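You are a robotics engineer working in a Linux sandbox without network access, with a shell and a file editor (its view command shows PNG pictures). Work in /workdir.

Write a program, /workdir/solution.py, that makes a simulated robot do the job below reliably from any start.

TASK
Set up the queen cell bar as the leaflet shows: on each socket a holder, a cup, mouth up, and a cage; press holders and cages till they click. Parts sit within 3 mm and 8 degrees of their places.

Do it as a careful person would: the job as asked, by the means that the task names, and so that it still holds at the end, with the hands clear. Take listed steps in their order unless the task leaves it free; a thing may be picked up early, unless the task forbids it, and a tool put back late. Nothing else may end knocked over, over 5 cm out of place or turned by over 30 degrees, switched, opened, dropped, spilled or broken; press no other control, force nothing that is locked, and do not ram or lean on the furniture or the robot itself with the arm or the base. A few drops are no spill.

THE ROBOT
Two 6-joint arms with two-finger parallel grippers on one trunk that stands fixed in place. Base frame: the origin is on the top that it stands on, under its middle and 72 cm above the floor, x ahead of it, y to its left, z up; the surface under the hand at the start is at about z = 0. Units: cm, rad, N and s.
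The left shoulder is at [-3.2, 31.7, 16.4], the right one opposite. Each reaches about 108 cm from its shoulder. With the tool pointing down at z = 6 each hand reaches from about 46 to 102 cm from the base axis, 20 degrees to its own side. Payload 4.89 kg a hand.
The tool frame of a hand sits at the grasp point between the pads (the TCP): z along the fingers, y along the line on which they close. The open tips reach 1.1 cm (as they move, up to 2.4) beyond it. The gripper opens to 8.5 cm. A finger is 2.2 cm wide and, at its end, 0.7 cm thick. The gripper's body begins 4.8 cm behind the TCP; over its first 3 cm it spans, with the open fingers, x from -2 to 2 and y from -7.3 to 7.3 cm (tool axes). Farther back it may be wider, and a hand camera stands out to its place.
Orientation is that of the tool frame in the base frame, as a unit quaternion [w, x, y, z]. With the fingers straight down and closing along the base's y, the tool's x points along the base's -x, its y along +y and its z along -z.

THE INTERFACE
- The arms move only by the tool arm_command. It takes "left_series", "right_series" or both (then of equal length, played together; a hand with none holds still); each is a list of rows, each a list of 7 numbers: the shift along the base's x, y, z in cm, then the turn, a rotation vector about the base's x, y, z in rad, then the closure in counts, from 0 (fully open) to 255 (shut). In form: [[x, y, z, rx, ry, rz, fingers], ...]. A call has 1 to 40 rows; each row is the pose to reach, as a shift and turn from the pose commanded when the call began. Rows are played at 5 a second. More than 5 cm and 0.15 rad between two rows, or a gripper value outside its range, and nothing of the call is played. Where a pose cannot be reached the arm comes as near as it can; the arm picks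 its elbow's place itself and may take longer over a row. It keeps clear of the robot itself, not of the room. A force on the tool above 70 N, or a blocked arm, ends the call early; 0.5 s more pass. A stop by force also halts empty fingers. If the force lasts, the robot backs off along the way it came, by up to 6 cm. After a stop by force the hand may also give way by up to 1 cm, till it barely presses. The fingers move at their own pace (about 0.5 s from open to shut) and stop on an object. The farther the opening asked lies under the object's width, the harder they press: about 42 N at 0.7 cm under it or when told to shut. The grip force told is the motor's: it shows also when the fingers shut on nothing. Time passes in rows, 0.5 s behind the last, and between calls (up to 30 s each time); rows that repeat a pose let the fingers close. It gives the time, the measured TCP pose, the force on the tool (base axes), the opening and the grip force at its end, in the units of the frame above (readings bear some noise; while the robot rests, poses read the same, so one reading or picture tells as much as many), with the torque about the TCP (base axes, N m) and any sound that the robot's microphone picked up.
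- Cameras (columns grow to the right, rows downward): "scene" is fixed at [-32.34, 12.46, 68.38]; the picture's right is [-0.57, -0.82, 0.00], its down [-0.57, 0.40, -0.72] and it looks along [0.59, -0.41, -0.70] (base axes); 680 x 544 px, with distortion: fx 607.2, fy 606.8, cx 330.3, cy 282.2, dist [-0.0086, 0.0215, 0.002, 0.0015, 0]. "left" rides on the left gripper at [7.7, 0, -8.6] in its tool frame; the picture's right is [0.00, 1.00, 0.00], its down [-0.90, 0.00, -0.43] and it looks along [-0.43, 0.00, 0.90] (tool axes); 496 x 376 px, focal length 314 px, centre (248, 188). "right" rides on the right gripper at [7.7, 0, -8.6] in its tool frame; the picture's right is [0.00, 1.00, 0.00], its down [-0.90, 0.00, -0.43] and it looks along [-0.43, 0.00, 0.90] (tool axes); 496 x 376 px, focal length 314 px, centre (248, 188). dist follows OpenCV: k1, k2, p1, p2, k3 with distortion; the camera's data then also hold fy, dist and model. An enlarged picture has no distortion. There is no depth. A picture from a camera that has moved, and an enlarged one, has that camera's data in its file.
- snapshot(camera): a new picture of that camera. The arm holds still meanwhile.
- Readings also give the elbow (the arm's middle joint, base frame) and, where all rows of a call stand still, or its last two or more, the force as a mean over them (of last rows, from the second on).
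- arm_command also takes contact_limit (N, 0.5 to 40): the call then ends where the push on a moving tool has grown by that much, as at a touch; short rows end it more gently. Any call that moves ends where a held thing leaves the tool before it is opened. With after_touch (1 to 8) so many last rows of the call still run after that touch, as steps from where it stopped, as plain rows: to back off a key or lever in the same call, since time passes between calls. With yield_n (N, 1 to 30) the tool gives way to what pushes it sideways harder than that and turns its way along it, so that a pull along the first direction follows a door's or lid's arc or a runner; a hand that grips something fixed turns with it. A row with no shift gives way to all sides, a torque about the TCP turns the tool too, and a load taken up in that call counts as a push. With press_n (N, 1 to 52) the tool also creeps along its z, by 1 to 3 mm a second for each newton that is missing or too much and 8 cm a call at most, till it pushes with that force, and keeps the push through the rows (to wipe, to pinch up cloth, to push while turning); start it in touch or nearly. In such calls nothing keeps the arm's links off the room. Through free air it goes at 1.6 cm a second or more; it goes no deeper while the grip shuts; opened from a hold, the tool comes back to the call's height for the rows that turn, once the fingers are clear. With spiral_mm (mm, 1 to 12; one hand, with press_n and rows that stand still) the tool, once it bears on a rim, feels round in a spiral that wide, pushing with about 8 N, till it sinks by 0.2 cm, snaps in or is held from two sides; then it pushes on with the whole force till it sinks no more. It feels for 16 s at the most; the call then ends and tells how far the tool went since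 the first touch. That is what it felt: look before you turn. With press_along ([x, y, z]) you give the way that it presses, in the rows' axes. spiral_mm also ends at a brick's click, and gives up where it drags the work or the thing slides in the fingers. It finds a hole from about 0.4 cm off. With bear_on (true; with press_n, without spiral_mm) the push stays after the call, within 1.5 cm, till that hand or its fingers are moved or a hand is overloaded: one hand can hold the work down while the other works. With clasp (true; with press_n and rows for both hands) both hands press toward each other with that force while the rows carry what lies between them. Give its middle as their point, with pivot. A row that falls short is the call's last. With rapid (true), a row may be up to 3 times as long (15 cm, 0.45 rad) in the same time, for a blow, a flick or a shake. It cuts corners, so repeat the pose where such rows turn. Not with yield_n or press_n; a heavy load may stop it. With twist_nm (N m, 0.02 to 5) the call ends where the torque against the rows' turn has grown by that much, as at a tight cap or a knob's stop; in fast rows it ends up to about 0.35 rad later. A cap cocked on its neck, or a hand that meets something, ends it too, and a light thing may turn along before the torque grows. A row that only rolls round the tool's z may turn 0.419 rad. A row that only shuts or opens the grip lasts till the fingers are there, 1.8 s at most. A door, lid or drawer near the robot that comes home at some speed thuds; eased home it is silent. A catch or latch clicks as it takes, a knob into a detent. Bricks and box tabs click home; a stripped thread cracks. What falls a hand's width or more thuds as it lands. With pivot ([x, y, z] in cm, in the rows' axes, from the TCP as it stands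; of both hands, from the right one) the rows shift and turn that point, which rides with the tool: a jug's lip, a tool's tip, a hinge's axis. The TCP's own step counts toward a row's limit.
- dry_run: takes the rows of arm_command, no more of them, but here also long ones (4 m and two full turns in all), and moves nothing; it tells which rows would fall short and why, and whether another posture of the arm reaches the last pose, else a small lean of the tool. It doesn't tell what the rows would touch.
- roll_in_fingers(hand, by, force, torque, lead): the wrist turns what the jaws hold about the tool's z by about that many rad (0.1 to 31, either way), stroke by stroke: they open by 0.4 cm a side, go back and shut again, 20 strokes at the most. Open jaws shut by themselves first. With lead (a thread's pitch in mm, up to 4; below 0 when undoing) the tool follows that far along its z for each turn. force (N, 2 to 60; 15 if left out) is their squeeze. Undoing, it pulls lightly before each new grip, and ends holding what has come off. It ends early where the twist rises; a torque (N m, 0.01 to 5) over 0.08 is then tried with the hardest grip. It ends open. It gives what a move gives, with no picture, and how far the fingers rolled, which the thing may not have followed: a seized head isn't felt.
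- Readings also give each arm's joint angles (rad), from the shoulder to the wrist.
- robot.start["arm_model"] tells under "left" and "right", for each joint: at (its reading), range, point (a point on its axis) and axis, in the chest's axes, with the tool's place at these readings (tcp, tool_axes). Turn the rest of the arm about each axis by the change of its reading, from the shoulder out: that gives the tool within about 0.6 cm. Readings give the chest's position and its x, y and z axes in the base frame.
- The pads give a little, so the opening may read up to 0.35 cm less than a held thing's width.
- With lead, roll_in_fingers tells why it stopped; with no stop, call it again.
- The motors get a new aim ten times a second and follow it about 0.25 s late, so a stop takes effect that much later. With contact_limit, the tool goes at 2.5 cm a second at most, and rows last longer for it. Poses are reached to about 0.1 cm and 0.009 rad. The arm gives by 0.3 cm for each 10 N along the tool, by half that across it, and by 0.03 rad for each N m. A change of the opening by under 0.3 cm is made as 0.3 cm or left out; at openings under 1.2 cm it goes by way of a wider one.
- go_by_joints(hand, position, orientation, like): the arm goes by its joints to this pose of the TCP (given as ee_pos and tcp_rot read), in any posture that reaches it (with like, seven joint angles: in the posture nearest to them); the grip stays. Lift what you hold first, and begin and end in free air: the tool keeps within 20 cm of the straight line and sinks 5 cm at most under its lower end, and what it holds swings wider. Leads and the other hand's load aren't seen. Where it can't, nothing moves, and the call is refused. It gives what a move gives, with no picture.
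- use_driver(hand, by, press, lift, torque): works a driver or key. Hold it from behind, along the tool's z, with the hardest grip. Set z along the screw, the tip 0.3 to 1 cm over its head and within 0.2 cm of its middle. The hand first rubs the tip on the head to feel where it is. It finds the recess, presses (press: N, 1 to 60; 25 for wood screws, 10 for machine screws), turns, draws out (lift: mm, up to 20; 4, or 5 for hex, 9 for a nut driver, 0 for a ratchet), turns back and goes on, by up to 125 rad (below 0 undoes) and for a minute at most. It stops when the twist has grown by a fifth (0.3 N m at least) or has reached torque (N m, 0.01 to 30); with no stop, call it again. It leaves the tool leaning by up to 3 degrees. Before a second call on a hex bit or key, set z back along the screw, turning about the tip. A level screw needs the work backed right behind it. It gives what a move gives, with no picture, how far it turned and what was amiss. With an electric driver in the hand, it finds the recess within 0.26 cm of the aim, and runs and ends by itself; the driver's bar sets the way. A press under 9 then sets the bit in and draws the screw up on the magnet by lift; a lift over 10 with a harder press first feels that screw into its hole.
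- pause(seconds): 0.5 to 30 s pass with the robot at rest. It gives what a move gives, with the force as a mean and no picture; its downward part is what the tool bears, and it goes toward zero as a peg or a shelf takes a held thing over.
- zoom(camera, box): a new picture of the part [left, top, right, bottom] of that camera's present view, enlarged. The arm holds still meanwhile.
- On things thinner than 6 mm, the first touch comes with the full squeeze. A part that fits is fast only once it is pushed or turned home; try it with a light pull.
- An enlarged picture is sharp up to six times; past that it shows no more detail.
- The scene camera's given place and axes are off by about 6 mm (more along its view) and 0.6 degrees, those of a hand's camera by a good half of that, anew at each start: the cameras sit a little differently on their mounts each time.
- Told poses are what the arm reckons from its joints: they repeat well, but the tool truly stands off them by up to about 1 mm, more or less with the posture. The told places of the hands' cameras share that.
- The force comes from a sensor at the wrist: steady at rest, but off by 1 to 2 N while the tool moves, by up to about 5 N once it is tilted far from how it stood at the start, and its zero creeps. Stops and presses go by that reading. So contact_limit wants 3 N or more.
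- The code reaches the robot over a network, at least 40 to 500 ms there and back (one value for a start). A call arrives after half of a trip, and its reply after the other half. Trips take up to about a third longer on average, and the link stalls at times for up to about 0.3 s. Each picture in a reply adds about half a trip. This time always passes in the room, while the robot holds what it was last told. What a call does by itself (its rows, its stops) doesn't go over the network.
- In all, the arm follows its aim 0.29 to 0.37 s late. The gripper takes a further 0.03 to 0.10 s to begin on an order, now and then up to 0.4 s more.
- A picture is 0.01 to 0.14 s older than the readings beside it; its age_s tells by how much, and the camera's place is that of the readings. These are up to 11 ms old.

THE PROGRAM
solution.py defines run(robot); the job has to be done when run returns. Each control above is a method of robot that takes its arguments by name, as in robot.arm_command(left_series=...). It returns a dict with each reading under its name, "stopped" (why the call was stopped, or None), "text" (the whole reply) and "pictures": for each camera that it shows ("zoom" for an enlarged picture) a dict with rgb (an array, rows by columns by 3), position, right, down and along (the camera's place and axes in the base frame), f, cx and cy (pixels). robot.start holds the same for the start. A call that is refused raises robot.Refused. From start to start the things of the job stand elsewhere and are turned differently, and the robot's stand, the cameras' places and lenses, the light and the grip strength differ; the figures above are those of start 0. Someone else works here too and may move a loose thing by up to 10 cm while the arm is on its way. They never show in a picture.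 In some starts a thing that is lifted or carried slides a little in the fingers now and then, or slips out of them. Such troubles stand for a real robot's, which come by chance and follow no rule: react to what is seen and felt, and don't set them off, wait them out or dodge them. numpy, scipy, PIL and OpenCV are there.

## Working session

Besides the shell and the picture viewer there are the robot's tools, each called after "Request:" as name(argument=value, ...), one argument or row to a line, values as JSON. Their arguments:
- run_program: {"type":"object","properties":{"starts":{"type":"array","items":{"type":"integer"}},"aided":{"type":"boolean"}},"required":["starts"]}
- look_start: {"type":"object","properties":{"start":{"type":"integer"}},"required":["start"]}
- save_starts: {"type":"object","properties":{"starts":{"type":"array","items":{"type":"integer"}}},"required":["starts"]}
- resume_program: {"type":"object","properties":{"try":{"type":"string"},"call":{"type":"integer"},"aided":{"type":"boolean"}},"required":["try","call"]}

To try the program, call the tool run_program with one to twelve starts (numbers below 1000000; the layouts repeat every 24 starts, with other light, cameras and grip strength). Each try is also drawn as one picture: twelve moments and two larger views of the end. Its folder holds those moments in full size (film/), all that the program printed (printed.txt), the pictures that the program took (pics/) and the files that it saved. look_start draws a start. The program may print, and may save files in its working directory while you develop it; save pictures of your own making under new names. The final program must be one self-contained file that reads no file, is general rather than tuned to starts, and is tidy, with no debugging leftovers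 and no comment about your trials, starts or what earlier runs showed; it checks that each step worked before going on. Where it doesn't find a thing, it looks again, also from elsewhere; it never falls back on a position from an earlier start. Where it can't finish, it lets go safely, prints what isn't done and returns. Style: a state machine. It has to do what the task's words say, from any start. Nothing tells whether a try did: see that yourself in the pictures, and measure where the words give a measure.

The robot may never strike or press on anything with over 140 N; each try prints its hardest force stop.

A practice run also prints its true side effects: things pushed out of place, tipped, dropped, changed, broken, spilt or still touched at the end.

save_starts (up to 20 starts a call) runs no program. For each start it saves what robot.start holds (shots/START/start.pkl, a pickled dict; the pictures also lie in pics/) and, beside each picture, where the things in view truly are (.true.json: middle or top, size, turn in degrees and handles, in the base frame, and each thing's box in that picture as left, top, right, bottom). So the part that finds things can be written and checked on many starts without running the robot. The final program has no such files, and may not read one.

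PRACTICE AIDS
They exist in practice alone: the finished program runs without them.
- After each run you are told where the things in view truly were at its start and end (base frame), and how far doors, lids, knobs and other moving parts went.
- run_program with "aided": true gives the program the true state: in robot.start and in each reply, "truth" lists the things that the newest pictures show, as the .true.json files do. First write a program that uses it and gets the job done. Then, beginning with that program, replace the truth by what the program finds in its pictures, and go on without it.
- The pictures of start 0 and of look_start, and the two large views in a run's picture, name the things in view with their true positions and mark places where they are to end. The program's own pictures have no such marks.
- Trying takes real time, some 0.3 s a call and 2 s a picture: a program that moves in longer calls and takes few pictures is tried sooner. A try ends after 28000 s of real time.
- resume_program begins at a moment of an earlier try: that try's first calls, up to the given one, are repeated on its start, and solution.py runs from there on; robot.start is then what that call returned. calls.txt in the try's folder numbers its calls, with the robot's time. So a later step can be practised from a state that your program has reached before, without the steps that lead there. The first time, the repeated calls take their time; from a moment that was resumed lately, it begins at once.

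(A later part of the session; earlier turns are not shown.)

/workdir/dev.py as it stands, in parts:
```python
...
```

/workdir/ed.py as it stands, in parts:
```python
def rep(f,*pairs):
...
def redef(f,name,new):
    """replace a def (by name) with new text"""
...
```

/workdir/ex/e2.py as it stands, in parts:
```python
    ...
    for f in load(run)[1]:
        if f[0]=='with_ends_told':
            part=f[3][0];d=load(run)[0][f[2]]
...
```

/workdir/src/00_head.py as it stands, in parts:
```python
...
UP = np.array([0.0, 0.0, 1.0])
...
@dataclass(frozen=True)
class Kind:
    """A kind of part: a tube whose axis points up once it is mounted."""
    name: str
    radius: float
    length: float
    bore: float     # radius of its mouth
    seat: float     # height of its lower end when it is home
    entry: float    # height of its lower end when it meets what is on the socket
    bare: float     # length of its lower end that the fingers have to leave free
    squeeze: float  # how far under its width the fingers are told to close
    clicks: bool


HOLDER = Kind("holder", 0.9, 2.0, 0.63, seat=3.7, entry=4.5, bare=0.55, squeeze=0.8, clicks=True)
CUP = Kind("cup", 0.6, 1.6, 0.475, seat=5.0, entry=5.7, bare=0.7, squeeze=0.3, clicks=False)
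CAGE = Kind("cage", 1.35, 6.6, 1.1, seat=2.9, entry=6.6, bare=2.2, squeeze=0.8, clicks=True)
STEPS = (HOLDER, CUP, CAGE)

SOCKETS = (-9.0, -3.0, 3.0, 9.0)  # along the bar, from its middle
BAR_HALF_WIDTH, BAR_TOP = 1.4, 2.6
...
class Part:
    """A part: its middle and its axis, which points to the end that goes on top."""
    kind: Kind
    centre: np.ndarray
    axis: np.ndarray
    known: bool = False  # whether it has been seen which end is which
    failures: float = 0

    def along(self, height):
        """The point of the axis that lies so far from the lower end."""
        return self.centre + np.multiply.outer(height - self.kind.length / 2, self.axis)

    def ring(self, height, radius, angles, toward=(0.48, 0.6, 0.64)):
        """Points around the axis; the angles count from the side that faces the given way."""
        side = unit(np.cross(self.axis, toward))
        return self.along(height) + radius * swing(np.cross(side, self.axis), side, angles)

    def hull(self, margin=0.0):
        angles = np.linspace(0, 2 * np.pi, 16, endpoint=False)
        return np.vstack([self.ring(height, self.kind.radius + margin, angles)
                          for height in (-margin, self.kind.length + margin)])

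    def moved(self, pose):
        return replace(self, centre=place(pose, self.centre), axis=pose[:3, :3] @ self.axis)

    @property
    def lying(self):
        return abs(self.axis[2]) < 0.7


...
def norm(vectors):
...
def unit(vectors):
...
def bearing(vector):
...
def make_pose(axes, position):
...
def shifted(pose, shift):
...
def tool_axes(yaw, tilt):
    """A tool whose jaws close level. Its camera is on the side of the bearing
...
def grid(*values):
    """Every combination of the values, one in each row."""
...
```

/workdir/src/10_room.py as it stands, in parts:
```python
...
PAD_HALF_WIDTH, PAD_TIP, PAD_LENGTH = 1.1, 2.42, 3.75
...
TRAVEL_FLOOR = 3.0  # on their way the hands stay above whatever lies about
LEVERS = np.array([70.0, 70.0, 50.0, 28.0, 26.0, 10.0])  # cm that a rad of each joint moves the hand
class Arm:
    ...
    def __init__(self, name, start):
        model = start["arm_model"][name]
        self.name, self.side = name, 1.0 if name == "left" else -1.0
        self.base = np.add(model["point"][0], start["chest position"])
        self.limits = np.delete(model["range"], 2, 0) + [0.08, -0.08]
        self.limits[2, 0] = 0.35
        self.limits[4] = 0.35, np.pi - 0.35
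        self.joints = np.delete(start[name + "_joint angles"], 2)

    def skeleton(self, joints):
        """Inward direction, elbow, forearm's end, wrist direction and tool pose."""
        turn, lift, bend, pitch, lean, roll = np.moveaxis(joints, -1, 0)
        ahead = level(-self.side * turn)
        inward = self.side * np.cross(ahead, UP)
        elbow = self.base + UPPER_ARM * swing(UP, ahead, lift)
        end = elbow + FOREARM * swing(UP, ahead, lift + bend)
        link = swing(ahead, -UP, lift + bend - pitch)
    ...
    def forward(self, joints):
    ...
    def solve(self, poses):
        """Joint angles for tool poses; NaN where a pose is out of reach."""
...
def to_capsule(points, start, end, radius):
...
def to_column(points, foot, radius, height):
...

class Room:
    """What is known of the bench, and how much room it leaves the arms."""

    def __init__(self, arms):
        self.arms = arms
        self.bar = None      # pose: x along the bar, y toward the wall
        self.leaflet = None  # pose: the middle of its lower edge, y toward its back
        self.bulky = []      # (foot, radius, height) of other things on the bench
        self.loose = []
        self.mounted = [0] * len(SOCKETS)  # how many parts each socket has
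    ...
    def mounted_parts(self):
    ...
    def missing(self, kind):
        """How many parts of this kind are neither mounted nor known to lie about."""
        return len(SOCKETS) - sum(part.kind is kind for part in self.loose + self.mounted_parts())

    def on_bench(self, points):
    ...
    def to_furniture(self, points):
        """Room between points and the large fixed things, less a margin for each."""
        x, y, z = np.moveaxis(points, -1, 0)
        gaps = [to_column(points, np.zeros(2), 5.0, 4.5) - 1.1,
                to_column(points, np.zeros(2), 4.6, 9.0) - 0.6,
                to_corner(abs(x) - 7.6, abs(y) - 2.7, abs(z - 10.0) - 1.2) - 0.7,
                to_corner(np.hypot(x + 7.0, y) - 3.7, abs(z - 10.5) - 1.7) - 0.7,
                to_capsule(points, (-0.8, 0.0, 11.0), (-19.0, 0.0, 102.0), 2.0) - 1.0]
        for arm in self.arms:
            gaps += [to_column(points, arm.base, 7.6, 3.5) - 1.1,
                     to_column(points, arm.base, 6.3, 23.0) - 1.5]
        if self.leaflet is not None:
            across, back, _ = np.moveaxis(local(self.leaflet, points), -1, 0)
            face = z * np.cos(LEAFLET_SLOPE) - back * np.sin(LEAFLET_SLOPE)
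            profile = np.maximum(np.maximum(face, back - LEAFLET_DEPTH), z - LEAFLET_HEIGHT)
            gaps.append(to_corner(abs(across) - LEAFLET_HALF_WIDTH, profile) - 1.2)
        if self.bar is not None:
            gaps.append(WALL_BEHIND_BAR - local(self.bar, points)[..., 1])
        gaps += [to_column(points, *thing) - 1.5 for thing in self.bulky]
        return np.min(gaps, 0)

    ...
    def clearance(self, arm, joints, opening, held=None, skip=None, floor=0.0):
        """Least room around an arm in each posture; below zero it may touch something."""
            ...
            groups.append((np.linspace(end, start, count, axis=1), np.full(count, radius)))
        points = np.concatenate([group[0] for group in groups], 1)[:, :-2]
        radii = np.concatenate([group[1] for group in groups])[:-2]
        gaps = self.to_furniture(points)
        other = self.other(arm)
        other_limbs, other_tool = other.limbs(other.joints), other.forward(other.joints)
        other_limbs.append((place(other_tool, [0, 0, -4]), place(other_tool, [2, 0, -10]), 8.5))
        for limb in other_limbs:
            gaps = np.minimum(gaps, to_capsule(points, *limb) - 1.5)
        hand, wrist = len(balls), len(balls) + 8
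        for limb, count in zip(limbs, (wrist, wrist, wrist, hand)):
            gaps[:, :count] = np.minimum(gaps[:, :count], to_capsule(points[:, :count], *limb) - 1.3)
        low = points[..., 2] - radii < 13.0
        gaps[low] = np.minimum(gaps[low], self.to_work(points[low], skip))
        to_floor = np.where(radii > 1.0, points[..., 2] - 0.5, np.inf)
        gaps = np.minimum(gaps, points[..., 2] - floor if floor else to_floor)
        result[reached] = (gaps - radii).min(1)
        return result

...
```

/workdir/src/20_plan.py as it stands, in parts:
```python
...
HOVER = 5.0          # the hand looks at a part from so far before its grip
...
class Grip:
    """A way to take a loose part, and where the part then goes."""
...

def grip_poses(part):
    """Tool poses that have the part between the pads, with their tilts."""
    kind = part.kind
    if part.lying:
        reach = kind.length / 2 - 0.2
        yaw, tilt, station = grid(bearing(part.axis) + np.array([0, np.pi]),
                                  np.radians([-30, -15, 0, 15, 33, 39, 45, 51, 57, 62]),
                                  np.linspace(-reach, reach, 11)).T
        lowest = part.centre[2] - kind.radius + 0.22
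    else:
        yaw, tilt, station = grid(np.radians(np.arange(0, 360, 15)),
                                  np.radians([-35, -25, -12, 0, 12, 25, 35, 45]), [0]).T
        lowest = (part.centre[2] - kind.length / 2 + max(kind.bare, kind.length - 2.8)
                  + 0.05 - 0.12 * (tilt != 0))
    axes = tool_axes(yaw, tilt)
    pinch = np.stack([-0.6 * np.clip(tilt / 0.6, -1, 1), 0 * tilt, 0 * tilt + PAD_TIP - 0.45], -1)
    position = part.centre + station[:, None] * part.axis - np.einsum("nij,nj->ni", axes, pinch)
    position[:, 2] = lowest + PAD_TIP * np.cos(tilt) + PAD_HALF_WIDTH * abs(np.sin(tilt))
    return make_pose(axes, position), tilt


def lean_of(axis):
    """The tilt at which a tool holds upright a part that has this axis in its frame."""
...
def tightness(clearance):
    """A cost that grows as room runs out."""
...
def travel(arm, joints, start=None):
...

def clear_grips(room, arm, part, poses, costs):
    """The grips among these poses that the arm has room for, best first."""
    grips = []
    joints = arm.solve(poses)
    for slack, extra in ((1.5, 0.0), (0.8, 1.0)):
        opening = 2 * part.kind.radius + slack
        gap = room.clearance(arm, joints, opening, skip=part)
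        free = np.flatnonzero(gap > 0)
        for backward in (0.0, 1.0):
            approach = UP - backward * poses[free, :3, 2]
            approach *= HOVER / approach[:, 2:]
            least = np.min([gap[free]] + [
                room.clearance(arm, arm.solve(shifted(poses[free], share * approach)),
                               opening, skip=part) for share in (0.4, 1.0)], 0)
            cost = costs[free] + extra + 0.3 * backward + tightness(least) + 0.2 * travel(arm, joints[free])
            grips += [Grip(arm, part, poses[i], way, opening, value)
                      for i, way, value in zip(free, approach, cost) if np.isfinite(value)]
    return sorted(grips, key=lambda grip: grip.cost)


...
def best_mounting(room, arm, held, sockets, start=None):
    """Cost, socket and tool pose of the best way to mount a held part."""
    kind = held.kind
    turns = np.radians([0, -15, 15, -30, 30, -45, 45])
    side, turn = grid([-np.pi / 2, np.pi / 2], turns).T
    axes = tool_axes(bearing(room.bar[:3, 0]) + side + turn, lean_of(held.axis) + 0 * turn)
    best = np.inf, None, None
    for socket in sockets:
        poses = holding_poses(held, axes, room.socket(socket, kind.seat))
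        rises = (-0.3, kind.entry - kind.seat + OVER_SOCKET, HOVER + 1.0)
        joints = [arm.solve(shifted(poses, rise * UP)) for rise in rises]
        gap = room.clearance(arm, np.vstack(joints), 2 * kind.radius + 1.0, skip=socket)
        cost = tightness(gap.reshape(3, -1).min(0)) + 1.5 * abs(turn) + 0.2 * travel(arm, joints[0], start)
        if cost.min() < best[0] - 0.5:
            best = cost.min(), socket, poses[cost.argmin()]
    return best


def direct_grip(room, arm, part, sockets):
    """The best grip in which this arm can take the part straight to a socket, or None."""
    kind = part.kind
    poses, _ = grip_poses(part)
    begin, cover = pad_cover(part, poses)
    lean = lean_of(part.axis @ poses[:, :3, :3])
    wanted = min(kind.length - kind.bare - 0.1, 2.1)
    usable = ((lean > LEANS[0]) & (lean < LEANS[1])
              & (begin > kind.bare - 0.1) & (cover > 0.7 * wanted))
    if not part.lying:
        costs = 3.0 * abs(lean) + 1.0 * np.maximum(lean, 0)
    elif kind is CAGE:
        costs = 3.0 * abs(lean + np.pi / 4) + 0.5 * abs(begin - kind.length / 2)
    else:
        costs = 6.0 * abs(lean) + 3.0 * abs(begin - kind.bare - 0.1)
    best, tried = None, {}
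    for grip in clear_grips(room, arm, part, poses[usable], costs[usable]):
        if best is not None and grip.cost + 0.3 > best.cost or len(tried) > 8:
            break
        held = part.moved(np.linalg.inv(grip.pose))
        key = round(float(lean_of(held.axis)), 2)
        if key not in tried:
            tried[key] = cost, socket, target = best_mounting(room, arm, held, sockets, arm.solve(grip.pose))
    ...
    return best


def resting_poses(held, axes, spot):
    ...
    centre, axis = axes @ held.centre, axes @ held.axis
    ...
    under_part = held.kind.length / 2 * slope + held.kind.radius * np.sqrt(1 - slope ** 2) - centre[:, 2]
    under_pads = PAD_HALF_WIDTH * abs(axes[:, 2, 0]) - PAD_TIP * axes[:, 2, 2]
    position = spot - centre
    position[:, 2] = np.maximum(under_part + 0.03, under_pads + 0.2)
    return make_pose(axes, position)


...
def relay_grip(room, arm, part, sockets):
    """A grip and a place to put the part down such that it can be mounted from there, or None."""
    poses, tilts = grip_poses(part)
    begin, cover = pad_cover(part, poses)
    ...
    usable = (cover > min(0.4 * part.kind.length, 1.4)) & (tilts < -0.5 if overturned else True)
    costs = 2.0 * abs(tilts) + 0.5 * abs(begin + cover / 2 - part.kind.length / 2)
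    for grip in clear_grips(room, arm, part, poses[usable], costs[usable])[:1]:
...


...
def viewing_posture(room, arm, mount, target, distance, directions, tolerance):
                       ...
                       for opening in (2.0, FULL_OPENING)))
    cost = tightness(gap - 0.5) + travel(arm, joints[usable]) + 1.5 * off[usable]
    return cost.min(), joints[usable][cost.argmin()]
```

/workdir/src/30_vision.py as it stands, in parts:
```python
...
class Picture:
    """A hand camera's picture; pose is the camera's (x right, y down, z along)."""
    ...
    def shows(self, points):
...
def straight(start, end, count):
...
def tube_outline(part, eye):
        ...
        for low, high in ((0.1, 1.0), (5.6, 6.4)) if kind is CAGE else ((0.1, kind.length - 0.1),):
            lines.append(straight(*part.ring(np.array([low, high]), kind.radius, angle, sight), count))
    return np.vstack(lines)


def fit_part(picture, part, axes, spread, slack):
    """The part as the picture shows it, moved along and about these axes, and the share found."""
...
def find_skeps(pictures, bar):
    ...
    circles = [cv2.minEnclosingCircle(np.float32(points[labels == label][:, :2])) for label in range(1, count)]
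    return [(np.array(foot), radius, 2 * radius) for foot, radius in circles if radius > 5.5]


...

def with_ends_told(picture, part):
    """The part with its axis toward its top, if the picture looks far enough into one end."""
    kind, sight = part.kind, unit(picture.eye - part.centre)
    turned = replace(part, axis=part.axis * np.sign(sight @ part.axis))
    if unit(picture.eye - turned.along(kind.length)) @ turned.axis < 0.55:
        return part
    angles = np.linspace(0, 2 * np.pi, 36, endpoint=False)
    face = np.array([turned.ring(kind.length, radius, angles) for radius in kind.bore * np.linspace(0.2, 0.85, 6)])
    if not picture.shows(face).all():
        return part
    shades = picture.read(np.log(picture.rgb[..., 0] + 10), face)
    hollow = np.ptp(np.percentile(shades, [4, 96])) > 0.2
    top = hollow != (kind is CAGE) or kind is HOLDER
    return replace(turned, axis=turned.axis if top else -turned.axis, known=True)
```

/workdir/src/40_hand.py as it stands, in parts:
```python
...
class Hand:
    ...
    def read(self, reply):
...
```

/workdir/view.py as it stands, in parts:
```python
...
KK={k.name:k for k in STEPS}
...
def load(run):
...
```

```bash
cd /workdir && python3 - <<'E'
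from ed import *
rep('30',"lines.append(straight(*part.ring(np.array([low, high]), kind.radius, angle, sight), count))","lines.append(straight(*part.ring(np.array([low, high]), kind.radius - 0.015, angle, sight), count))")
E
python3 ex/h2.py
```

```text
holder ref [ 0.    0.01 -0.02  0.07  0.79] [0.03 0.02 0.05 0.22 0.07] held [-0.01 -0.   -0.    0.05  0.77] [0.04 0.   0.06 0.54 0.08] 
  diff [-0.01 -0.01  0.02 -0.02 -0.01] [0.03 0.02 0.05 0.54 0.04] [0.08 0.06 0.17 2.63 0.1 ]
cup ref [ 0.19  0.01 -0.17  2.09  0.84] [0.07 0.02 0.07 0.56 0.05] held [ 0.22  0.   -0.18  2.29  0.85] [0.05 0.   0.04 0.19 0.05] 
  diff [ 0.03 -0.   -0.01  0.2   0.01] [0.06 0.02 0.06 0.56 0.04] [0.24 0.05 0.21 2.12 0.08]
cage ref [-0.03  0.   -0.01  0.32  0.73] [0.07 0.03 0.04 1.96 0.08] held [ 0.03  0.   -0.03 -0.37  0.7 ] [0.14 0.02 0.06 2.48 0.08] 
  diff [ 0.06  0.   -0.02 -0.69 -0.03] [0.1  0.03 0.06 2.15 0.1 ] [0.27 0.08 0.22 5.63 0.28]
```

```bash
cd /workdir && cat > ex/h4.py <<'E'
exec(open('/workdir/view.py').read().split("if __name__")[0])
H=pickle.load(open('/tmp/held.pkl','rb'))
for K,sp in (('holder',(0,.05,.4,0,.003,0)),('cup',(0,.05,.4,0,.003,0)),('cup',(.01,.05,.4,0,.003,0)),('cage',(0,.05,.4,0,.003,0)),('cage',(.3,.05,.4,0,.003,0)),('cage',(.3,.05,.4,0,.01,0))):
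  R=[]
  for s,n,k,g0,tool0,t0,d0,g,tool,t1,d in H:
    if k!=K or (s,n)==(2,139) or t1['tilt']>90: continue
    p=Picture(*d);part=Part(KK[k],*g,True);axes=np.column_stack([np.cross(tool[:3,1],part.axis),tool[:3,1],part.axis])
    f,fd=fit_part(p,part,axes,sp,0.7)
    R.append([*((f.along(0.)-part.along(0.))@axes),fd,*((t1['centre']-f.centre)@axes)])
  R=np.array(R);print(K,sp,'\n mean',R.mean(0),'\n std',R.std(0),'\n max',abs(R).max(0),R[:,3].min())
E
python3 ex/h4.py
```

```text
holder (0, 0.05, 0.4, 0, 0.003, 0) 
 mean [ 0.   -0.   -0.02  0.77 -0.02  0.    0.04] 
 std [0.01 0.   0.05 0.06 0.05 0.04 0.06] 
 max [0.07 0.02 0.15 0.89 0.12 0.08 0.2 ] 0.6511627906976745
cup (0, 0.05, 0.4, 0, 0.003, 0) 
 mean [ 0.   -0.    0.01  0.74 -0.02  0.    0.02] 
 std [0.   0.   0.03 0.05 0.06 0.04 0.04] 
 max [0.   0.01 0.07 0.8  0.12 0.09 0.09] 0.627906976744186
cup (0.01, 0.05, 0.4, 0, 0.003, 0) 
 mean [ 0.   -0.    0.01  0.74 -0.02  0.    0.02] 
 std [0.   0.01 0.03 0.05 0.06 0.04 0.03] 
 max [0.   0.01 0.07 0.8  0.12 0.09 0.08] 0.627906976744186
cage (0, 0.05, 0.4, 0, 0.003, 0) 
 mean [-0.    0.   -0.02  0.66 -0.04 -0.    0.01] 
 std [0.   0.02 0.04 0.09 0.06 0.04 0.05] 
 max [0.01 0.04 0.09 0.78 0.18 0.08 0.11] 0.46875
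cage (0.3, 0.05, 0.4, 0, 0.003, 0) 
 mean [ 0.01  0.   -0.02  0.68 -0.05 -0.    0.01] 
 std [0.06 0.01 0.05 0.08 0.06 0.03 0.06] 
 max [0.18 0.04 0.1  0.78 0.24 0.08 0.14] 0.46875
cage (0.3, 0.05, 0.4, 0, 0.01, 0) 
 mean [ 0.01  0.   -0.02  0.69 -0.05 -0.    0.01] 
 std [0.05 0.01 0.05 0.08 0.07 0.03 0.06] 
 max [0.16 0.04 0.1  0.8  0.25 0.08 0.14] 0.46875
```

```bash
cd /workdir && cp -r src /tmp/src_v1 && python3 - <<'E'
from ed import *
redef('00','Kind','''
class Kind:
    """A kind of part: a tube whose axis points up once it is mounted."""
    name: str
    radius: float
    length: float
    bore: float     # radius of its mouth
    seat: float     # height of its lower end when it is home
    entry: float    # ... when it comes level with what is on the socket
    caught: float   # ... when that guides it
    bare: float     # length of its lower end that the fingers have to leave free
    squeeze: float  # how far under its width the fingers are told to close
    press: float    # hardest push that the grip passes on; zero if it doesn't click
''')
rep('00','''HOLDER = Kind("holder", 0.9, 2.0, 0.63, seat=3.7, entry=4.5, bare=0.55, squeeze=0.8, clicks=True)
CUP = Kind("cup", 0.6, 1.6, 0.475, seat=5.0, entry=5.7, bare=0.7, squeeze=0.3, clicks=False)
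CAGE = Kind("cage", 1.35, 6.6, 1.1, seat=2.9, entry=6.6, bare=2.2, squeeze=0.8, clicks=True)
''','''HOLDER = Kind("holder", radius=0.9, length=2.0, bore=0.63, seat=3.7, entry=4.5, caught=4.7,
              bare=0.55, squeeze=0.8, press=10.0)
CUP = Kind("cup", radius=0.6, length=1.6, bore=0.475, seat=5.0, entry=5.7, caught=5.4,
           bare=0.7, squeeze=0.3, press=0.0)
CAGE = Kind("cage", radius=1.35, length=6.6, bore=1.1, seat=2.9, entry=6.6, caught=5.56,
            bare=2.2, squeeze=0.8, press=36.0)
''','''    failures: float = 0
''','''    looks: int = 0       # how often that has been tried
    failures: float = 0
''')
rep('10','''        self.joints = np.delete(start[name + "_joint angles"], 2)
''','''        self.joints = np.delete(start[name + "_joint angles"], 2)
        self.shunned = np.zeros((0, 6))  # postures in which something has failed

    def shun(self, pose):
        self.shunned = np.vstack([self.shunned, np.nan_to_num(self.solve(pose))])[-12:]

    def from_shunned(self, joints):
        return norm((joints[..., None, :] - self.shunned) * LEVERS)
''','''            gaps += [to_column(points, arm.base, 7.6, 3.5) - 1.1,
                     to_column(points, arm.base, 6.3, 23.0) - 1.5]
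''','''            gaps += [to_column(points, arm.base, 8.3, 6.8) - 2.0,
                     to_column(points, arm.base, 6.3, 23.0) - 1.9]
''','''            gaps = np.minimum(gaps, to_capsule(points, *limb) - 1.5)
        hand''','''            gaps = np.minimum(gaps, to_capsule(points, *limb) - 2.2)
        hand''',"*limb) - 1.3)","*limb) - 2.0)",
'''        return len(SOCKETS) - sum(part.kind is kind for part in self.loose + self.mounted_parts())
''','''        return len(SOCKETS) - sum(part.kind is kind and part.failures < MOST_FAILURES
                                  for part in self.loose + self.mounted_parts())
''')
rep('00','''STEPS = (HOLDER, CUP, CAGE)
''','''STEPS = (HOLDER, CUP, CAGE)
MOST_FAILURES = 6  # with one part, before it is left
''')
redef('10','route','''
    def route(self, arm, goal, opening, held=None):
        """A clear way to the goal, as closely spaced joint angles, or None."""
        def room_at(joints):
            return self.clearance(arm, joints, opening, held, floor=TRAVEL_FLOOR)

        def stretch(start, end):
            return np.linspace(start, end, int(norm((end - start) * LEVERS) / 1.2) + 2)

        def is_clear(way):
            need = (room_at_ends - 0.25 + 0.08 * norm((way[:, None] - ends) * LEVERS)).min(1)
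            return (arm.from_shunned(way) >= keep_off).all() and all(
                (room_at(way[::step]) >= np.minimum(need[::step], 1.5)).all() for step in (6, 1))

        def extended(tree, stop):
            nearest = sorted(tree, key=lambda path: norm((path[-1] - stop) * LEVERS))[:3]
            return next((path + [stop] for path in sorted(nearest, key=len)
                         if is_clear(stretch(path[-1], stop))), None)

        ends = np.array([arm.joints, goal])
        room_at_ends = np.clip(room_at(ends), -2.0, 0.7)
        keep_off = np.minimum(arm.from_shunned(ends).min(0), 3.0) - 0.05
        trees = [[[end]] for end in ends]
        for stop in stopovers(arm, ends):
            if is_clear(stop[None]):
                paths = [extended(tree, stop) for tree in trees]
                if all(paths):
                    stops = paths[0] + paths[1][-2::-1]
                    return np.vstack([stretch(a, b) for a, b in zip(stops, stops[1:])])
                for tree, path in zip(trees, paths):
                    tree += [path] if path else []
        return None
''')
rep('10','''class Room:
''','''def stopovers(arm, ends):
    """Yields postures that a way between two ends may lead through, the likeliest first."""
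    chance, poses = np.random.default_rng(0), arm.forward(ends)
    yield ends[1]
    for rise in (4, 9, 16, 28):
        yield from arm.solve(shifted(poses, rise * UP))
    for spread in np.linspace(0.2, 0.9, 90):
        shift = chance.uniform(3, 16) * (UP + chance.normal(0, 0.7, 3))
        yield from arm.solve(shifted(poses, shift))
        between = ends[0] + chance.random(6) * (ends[1] - ends[0]) - (0, spread / 2, 0, 0, 0, 0)
        yield np.clip(between + chance.normal(0, spread, 6), *arm.limits.T)


class Room:
''')
redef('20','grip_poses','''
def grip_poses(part):
    """Tool poses that have the part between the pads; their tilts; which hold it by a pad's edge."""
    kind = part.kind
    if part.lying:
        reach = kind.length / 2 - 0.2
        yaw, tilt, station = grid(bearing(part.axis) + np.array([0, np.pi]),
                                  np.radians([-30, -15, 0, 15, 33, 39, 45, 51, 57, 62]),
                                  np.linspace(-reach, reach, 11)).T
        axes = tool_axes(yaw, tilt)
        position = (part.centre + station[:, None] * part.axis
                    + np.clip(tilt, -0.6, 0.6)[:, None] * axes[..., 0] - (PAD_TIP - 0.45) * axes[..., 2])
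        position[:, 2] = part.centre[2] - kind.radius + 0.22 + under_tcp(axes)
        return make_pose(axes, position), tilt, np.zeros_like(tilt)
    yaw, tilt, edge = grid(np.radians(np.arange(0, 360, 15)),
                           np.radians([-35, -25, -12, 0, 12, 25, 35, 45]), [0, -1, 1]).T
    axes = tool_axes(yaw, tilt)
    crossing = np.where(edge, 0.6 * edge, -np.clip(1.45 * tilt, -1.05, 1.05))
    height = max(kind.bare, kind.length - 2.8) + 0.05 + 0.1 * abs(tilt) - kind.length / 2
    position = part.centre + height[:, None] * UP - crossing[:, None] * axes[..., 0] - PAD_TIP * axes[..., 2]
    return make_pose(axes, position), tilt, abs(edge)
''')
rep('20','''def grip_poses(part):''','''def under_tcp(axes):
    """How far the pads reach below the TCP."""
    return PAD_HALF_WIDTH * abs(axes[:, 2, 0]) - PAD_TIP * axes[:, 2, 2]


def grip_poses(part):''','''    under_pads = PAD_HALF_WIDTH * abs(axes[:, 2, 0]) - PAD_TIP * axes[:, 2, 2]
''','',"under_pads + 0.2","under_tcp(axes) + 0.2",
"poses, _ = grip_poses(part)","poses, _, by_edge = grip_poses(part)","""poses[usable], costs[usable]):
        if best is not""","""poses[usable], (costs + 1.5 * by_edge)[usable]):
        if best is not""",
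"poses, tilts = grip_poses(part)","poses, tilts, by_edge = grip_poses(part)","costs = 2.0 * abs(tilts) + ","costs = 2.0 * abs(tilts) + 1.5 * by_edge + ",
"tightness(gap - 0.5) + travel(arm, joints[usable])","tightness(gap - 0.5) + travel(arm, joints[usable]) + reluctance(arm, joints[usable])",
"""        cost = tightness(gap.reshape(3, -1).min(0)) + 1.5 * abs(turn) + 0.2 * travel(arm, joints[0], start)
""","""        cost = (tightness(gap.reshape(3, -1).min(0)) + 1.5 * abs(turn)
                + 0.2 * travel(arm, joints[0], start) + reluctance(arm, joints[1]))
""")
redef('20','clear_grips','''
def reluctance(arm, joints):
    """A cost for postures like those in which something has failed."""
    return np.nan_to_num(2.5 * np.exp(-(arm.from_shunned(joints) / 7.0) ** 2).sum(-1))


def clear_grips(room, arm, part, poses, costs):
    """The best of these poses that the arm has room for, as grips, the cheapest first."""
    grips = []
    joints = arm.solve(poses)
    costs = costs + 0.2 * travel(arm, joints) + reluctance(arm, joints)
    for batch in np.array_split(np.argsort(costs), len(costs) // 40 + 1):
        if any(grip.cost + 1.0 < costs[batch[0]] for grip in grips):
            break
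        for slack, extra in ((1.5, 0.0), (0.8, 1.0)):
            opening = 2 * part.kind.radius + slack
            free = batch[room.clearance(arm, joints[batch], opening, skip=part) > 0]
            for backward in (0.0, 1.0):
                approach = UP - backward * poses[free, :3, 2]
                approach *= HOVER / approach[:, 2:]
                gaps = [room.clearance(arm, arm.solve(shifted(poses[free], share * approach)),
                                       opening, skip=part) for share in (0.0, 0.4, 1.0)]
                totals = costs[free] + extra + 0.3 * backward + tightness(np.min(gaps, 0))
                grips += [Grip(arm, part, pose, way, opening, total)
                          for pose, way, total in zip(poses[free], approach, totals) if total < np.inf]
    return sorted(grips, key=lambda grip: grip.cost)
''')
redef('30','with_ends_told','''
def with_ends_told(picture, part):
    """The part with its axis toward its top, if the picture shows whether one end is flat or hollow."""
    kind = part.kind
    turned = replace(part, axis=part.axis * np.sign((picture.eye - part.centre) @ part.axis))
    radii, angles = grid(np.linspace(0.2 * kind.bore, kind.bore + 0.06 * (kind is not CAGE), 8),
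                         np.radians(np.arange(0, 360, 10))).T
    face = turned.ring(kind.length, radii[:, None], angles)
    if unit(picture.eye - turned.along(kind.length)) @ turned.axis < 0.4 or not picture.shows(face).all():
        return part
    shades = picture.read(np.log(picture.rgb[..., 0] + 10), face)
    slopes = np.column_stack([radii * np.cos(angles), radii * np.sin(angles), np.ones_like(radii)])
    roughness = np.std(shades - slopes @ np.linalg.lstsq(slopes, shades, rcond=None)[0])
    if 0.032 < roughness < 0.048:
        return part
    top = (roughness > 0.04) != (kind is CAGE) or kind is HOLDER
    return replace(turned, axis=turned.axis if top else -turned.axis, known=True)
''')
rep('30',"(np.array(foot), radius, 2 * radius)","(np.array(foot), 0.85 * radius, 1.5 * radius)")
E
cat ex/t1.py
```

```text
exec(open('dev.py').read())
for s in range(24):
    room=true_room(s);out=[];t0=time.time()
    for a in room.arms: a.joints=rest_posture(room,a)
    for li,kind in enumerate(STEPS):
        room.mounted=[li]*4
        for p in [p for p in room.loose if p.kind is kind]:
            r=''
            for a in room.arms:
                g=direct_grip(room,a,p,range(4))
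                if g:
                    q0=a.joints;h=p.moved(np.linalg.inv(g.pose));q=a.solve(shifted(g.pose,g.approach));w=room.route(a,q,g.opening);a.joints=q
                    w2=room.route(a,a.solve(shifted(g.target,(kind.entry-kind.seat+1)*UP)),2*kind.radius,h);a.joints=q0
                    ns=sum(best_mounting(room,a,h,[k])[1] is not None for k in range(4))
                    r+=f"{a.name[0]}{g.cost:.0f}/{np.degrees(lean_of(g.pose[2,:3])):.0f}"+('' if ns==4 else f's{ns}')+('' if w is not None else '!1')+('' if w2 is not None else '!2')
            if not r:
                r='RELAY:'+''.join(a.name[0] for a in room.arms if relay_grip(room,a,p,range(4)))+str(p.centre[:2])
            out.append(r)
        room.loose=[p for p in room.loose if p.kind is not kind];out.append('|')
    print(s,' '.join(out),f'{time.time()-t0:.0f}s',flush=True)
```

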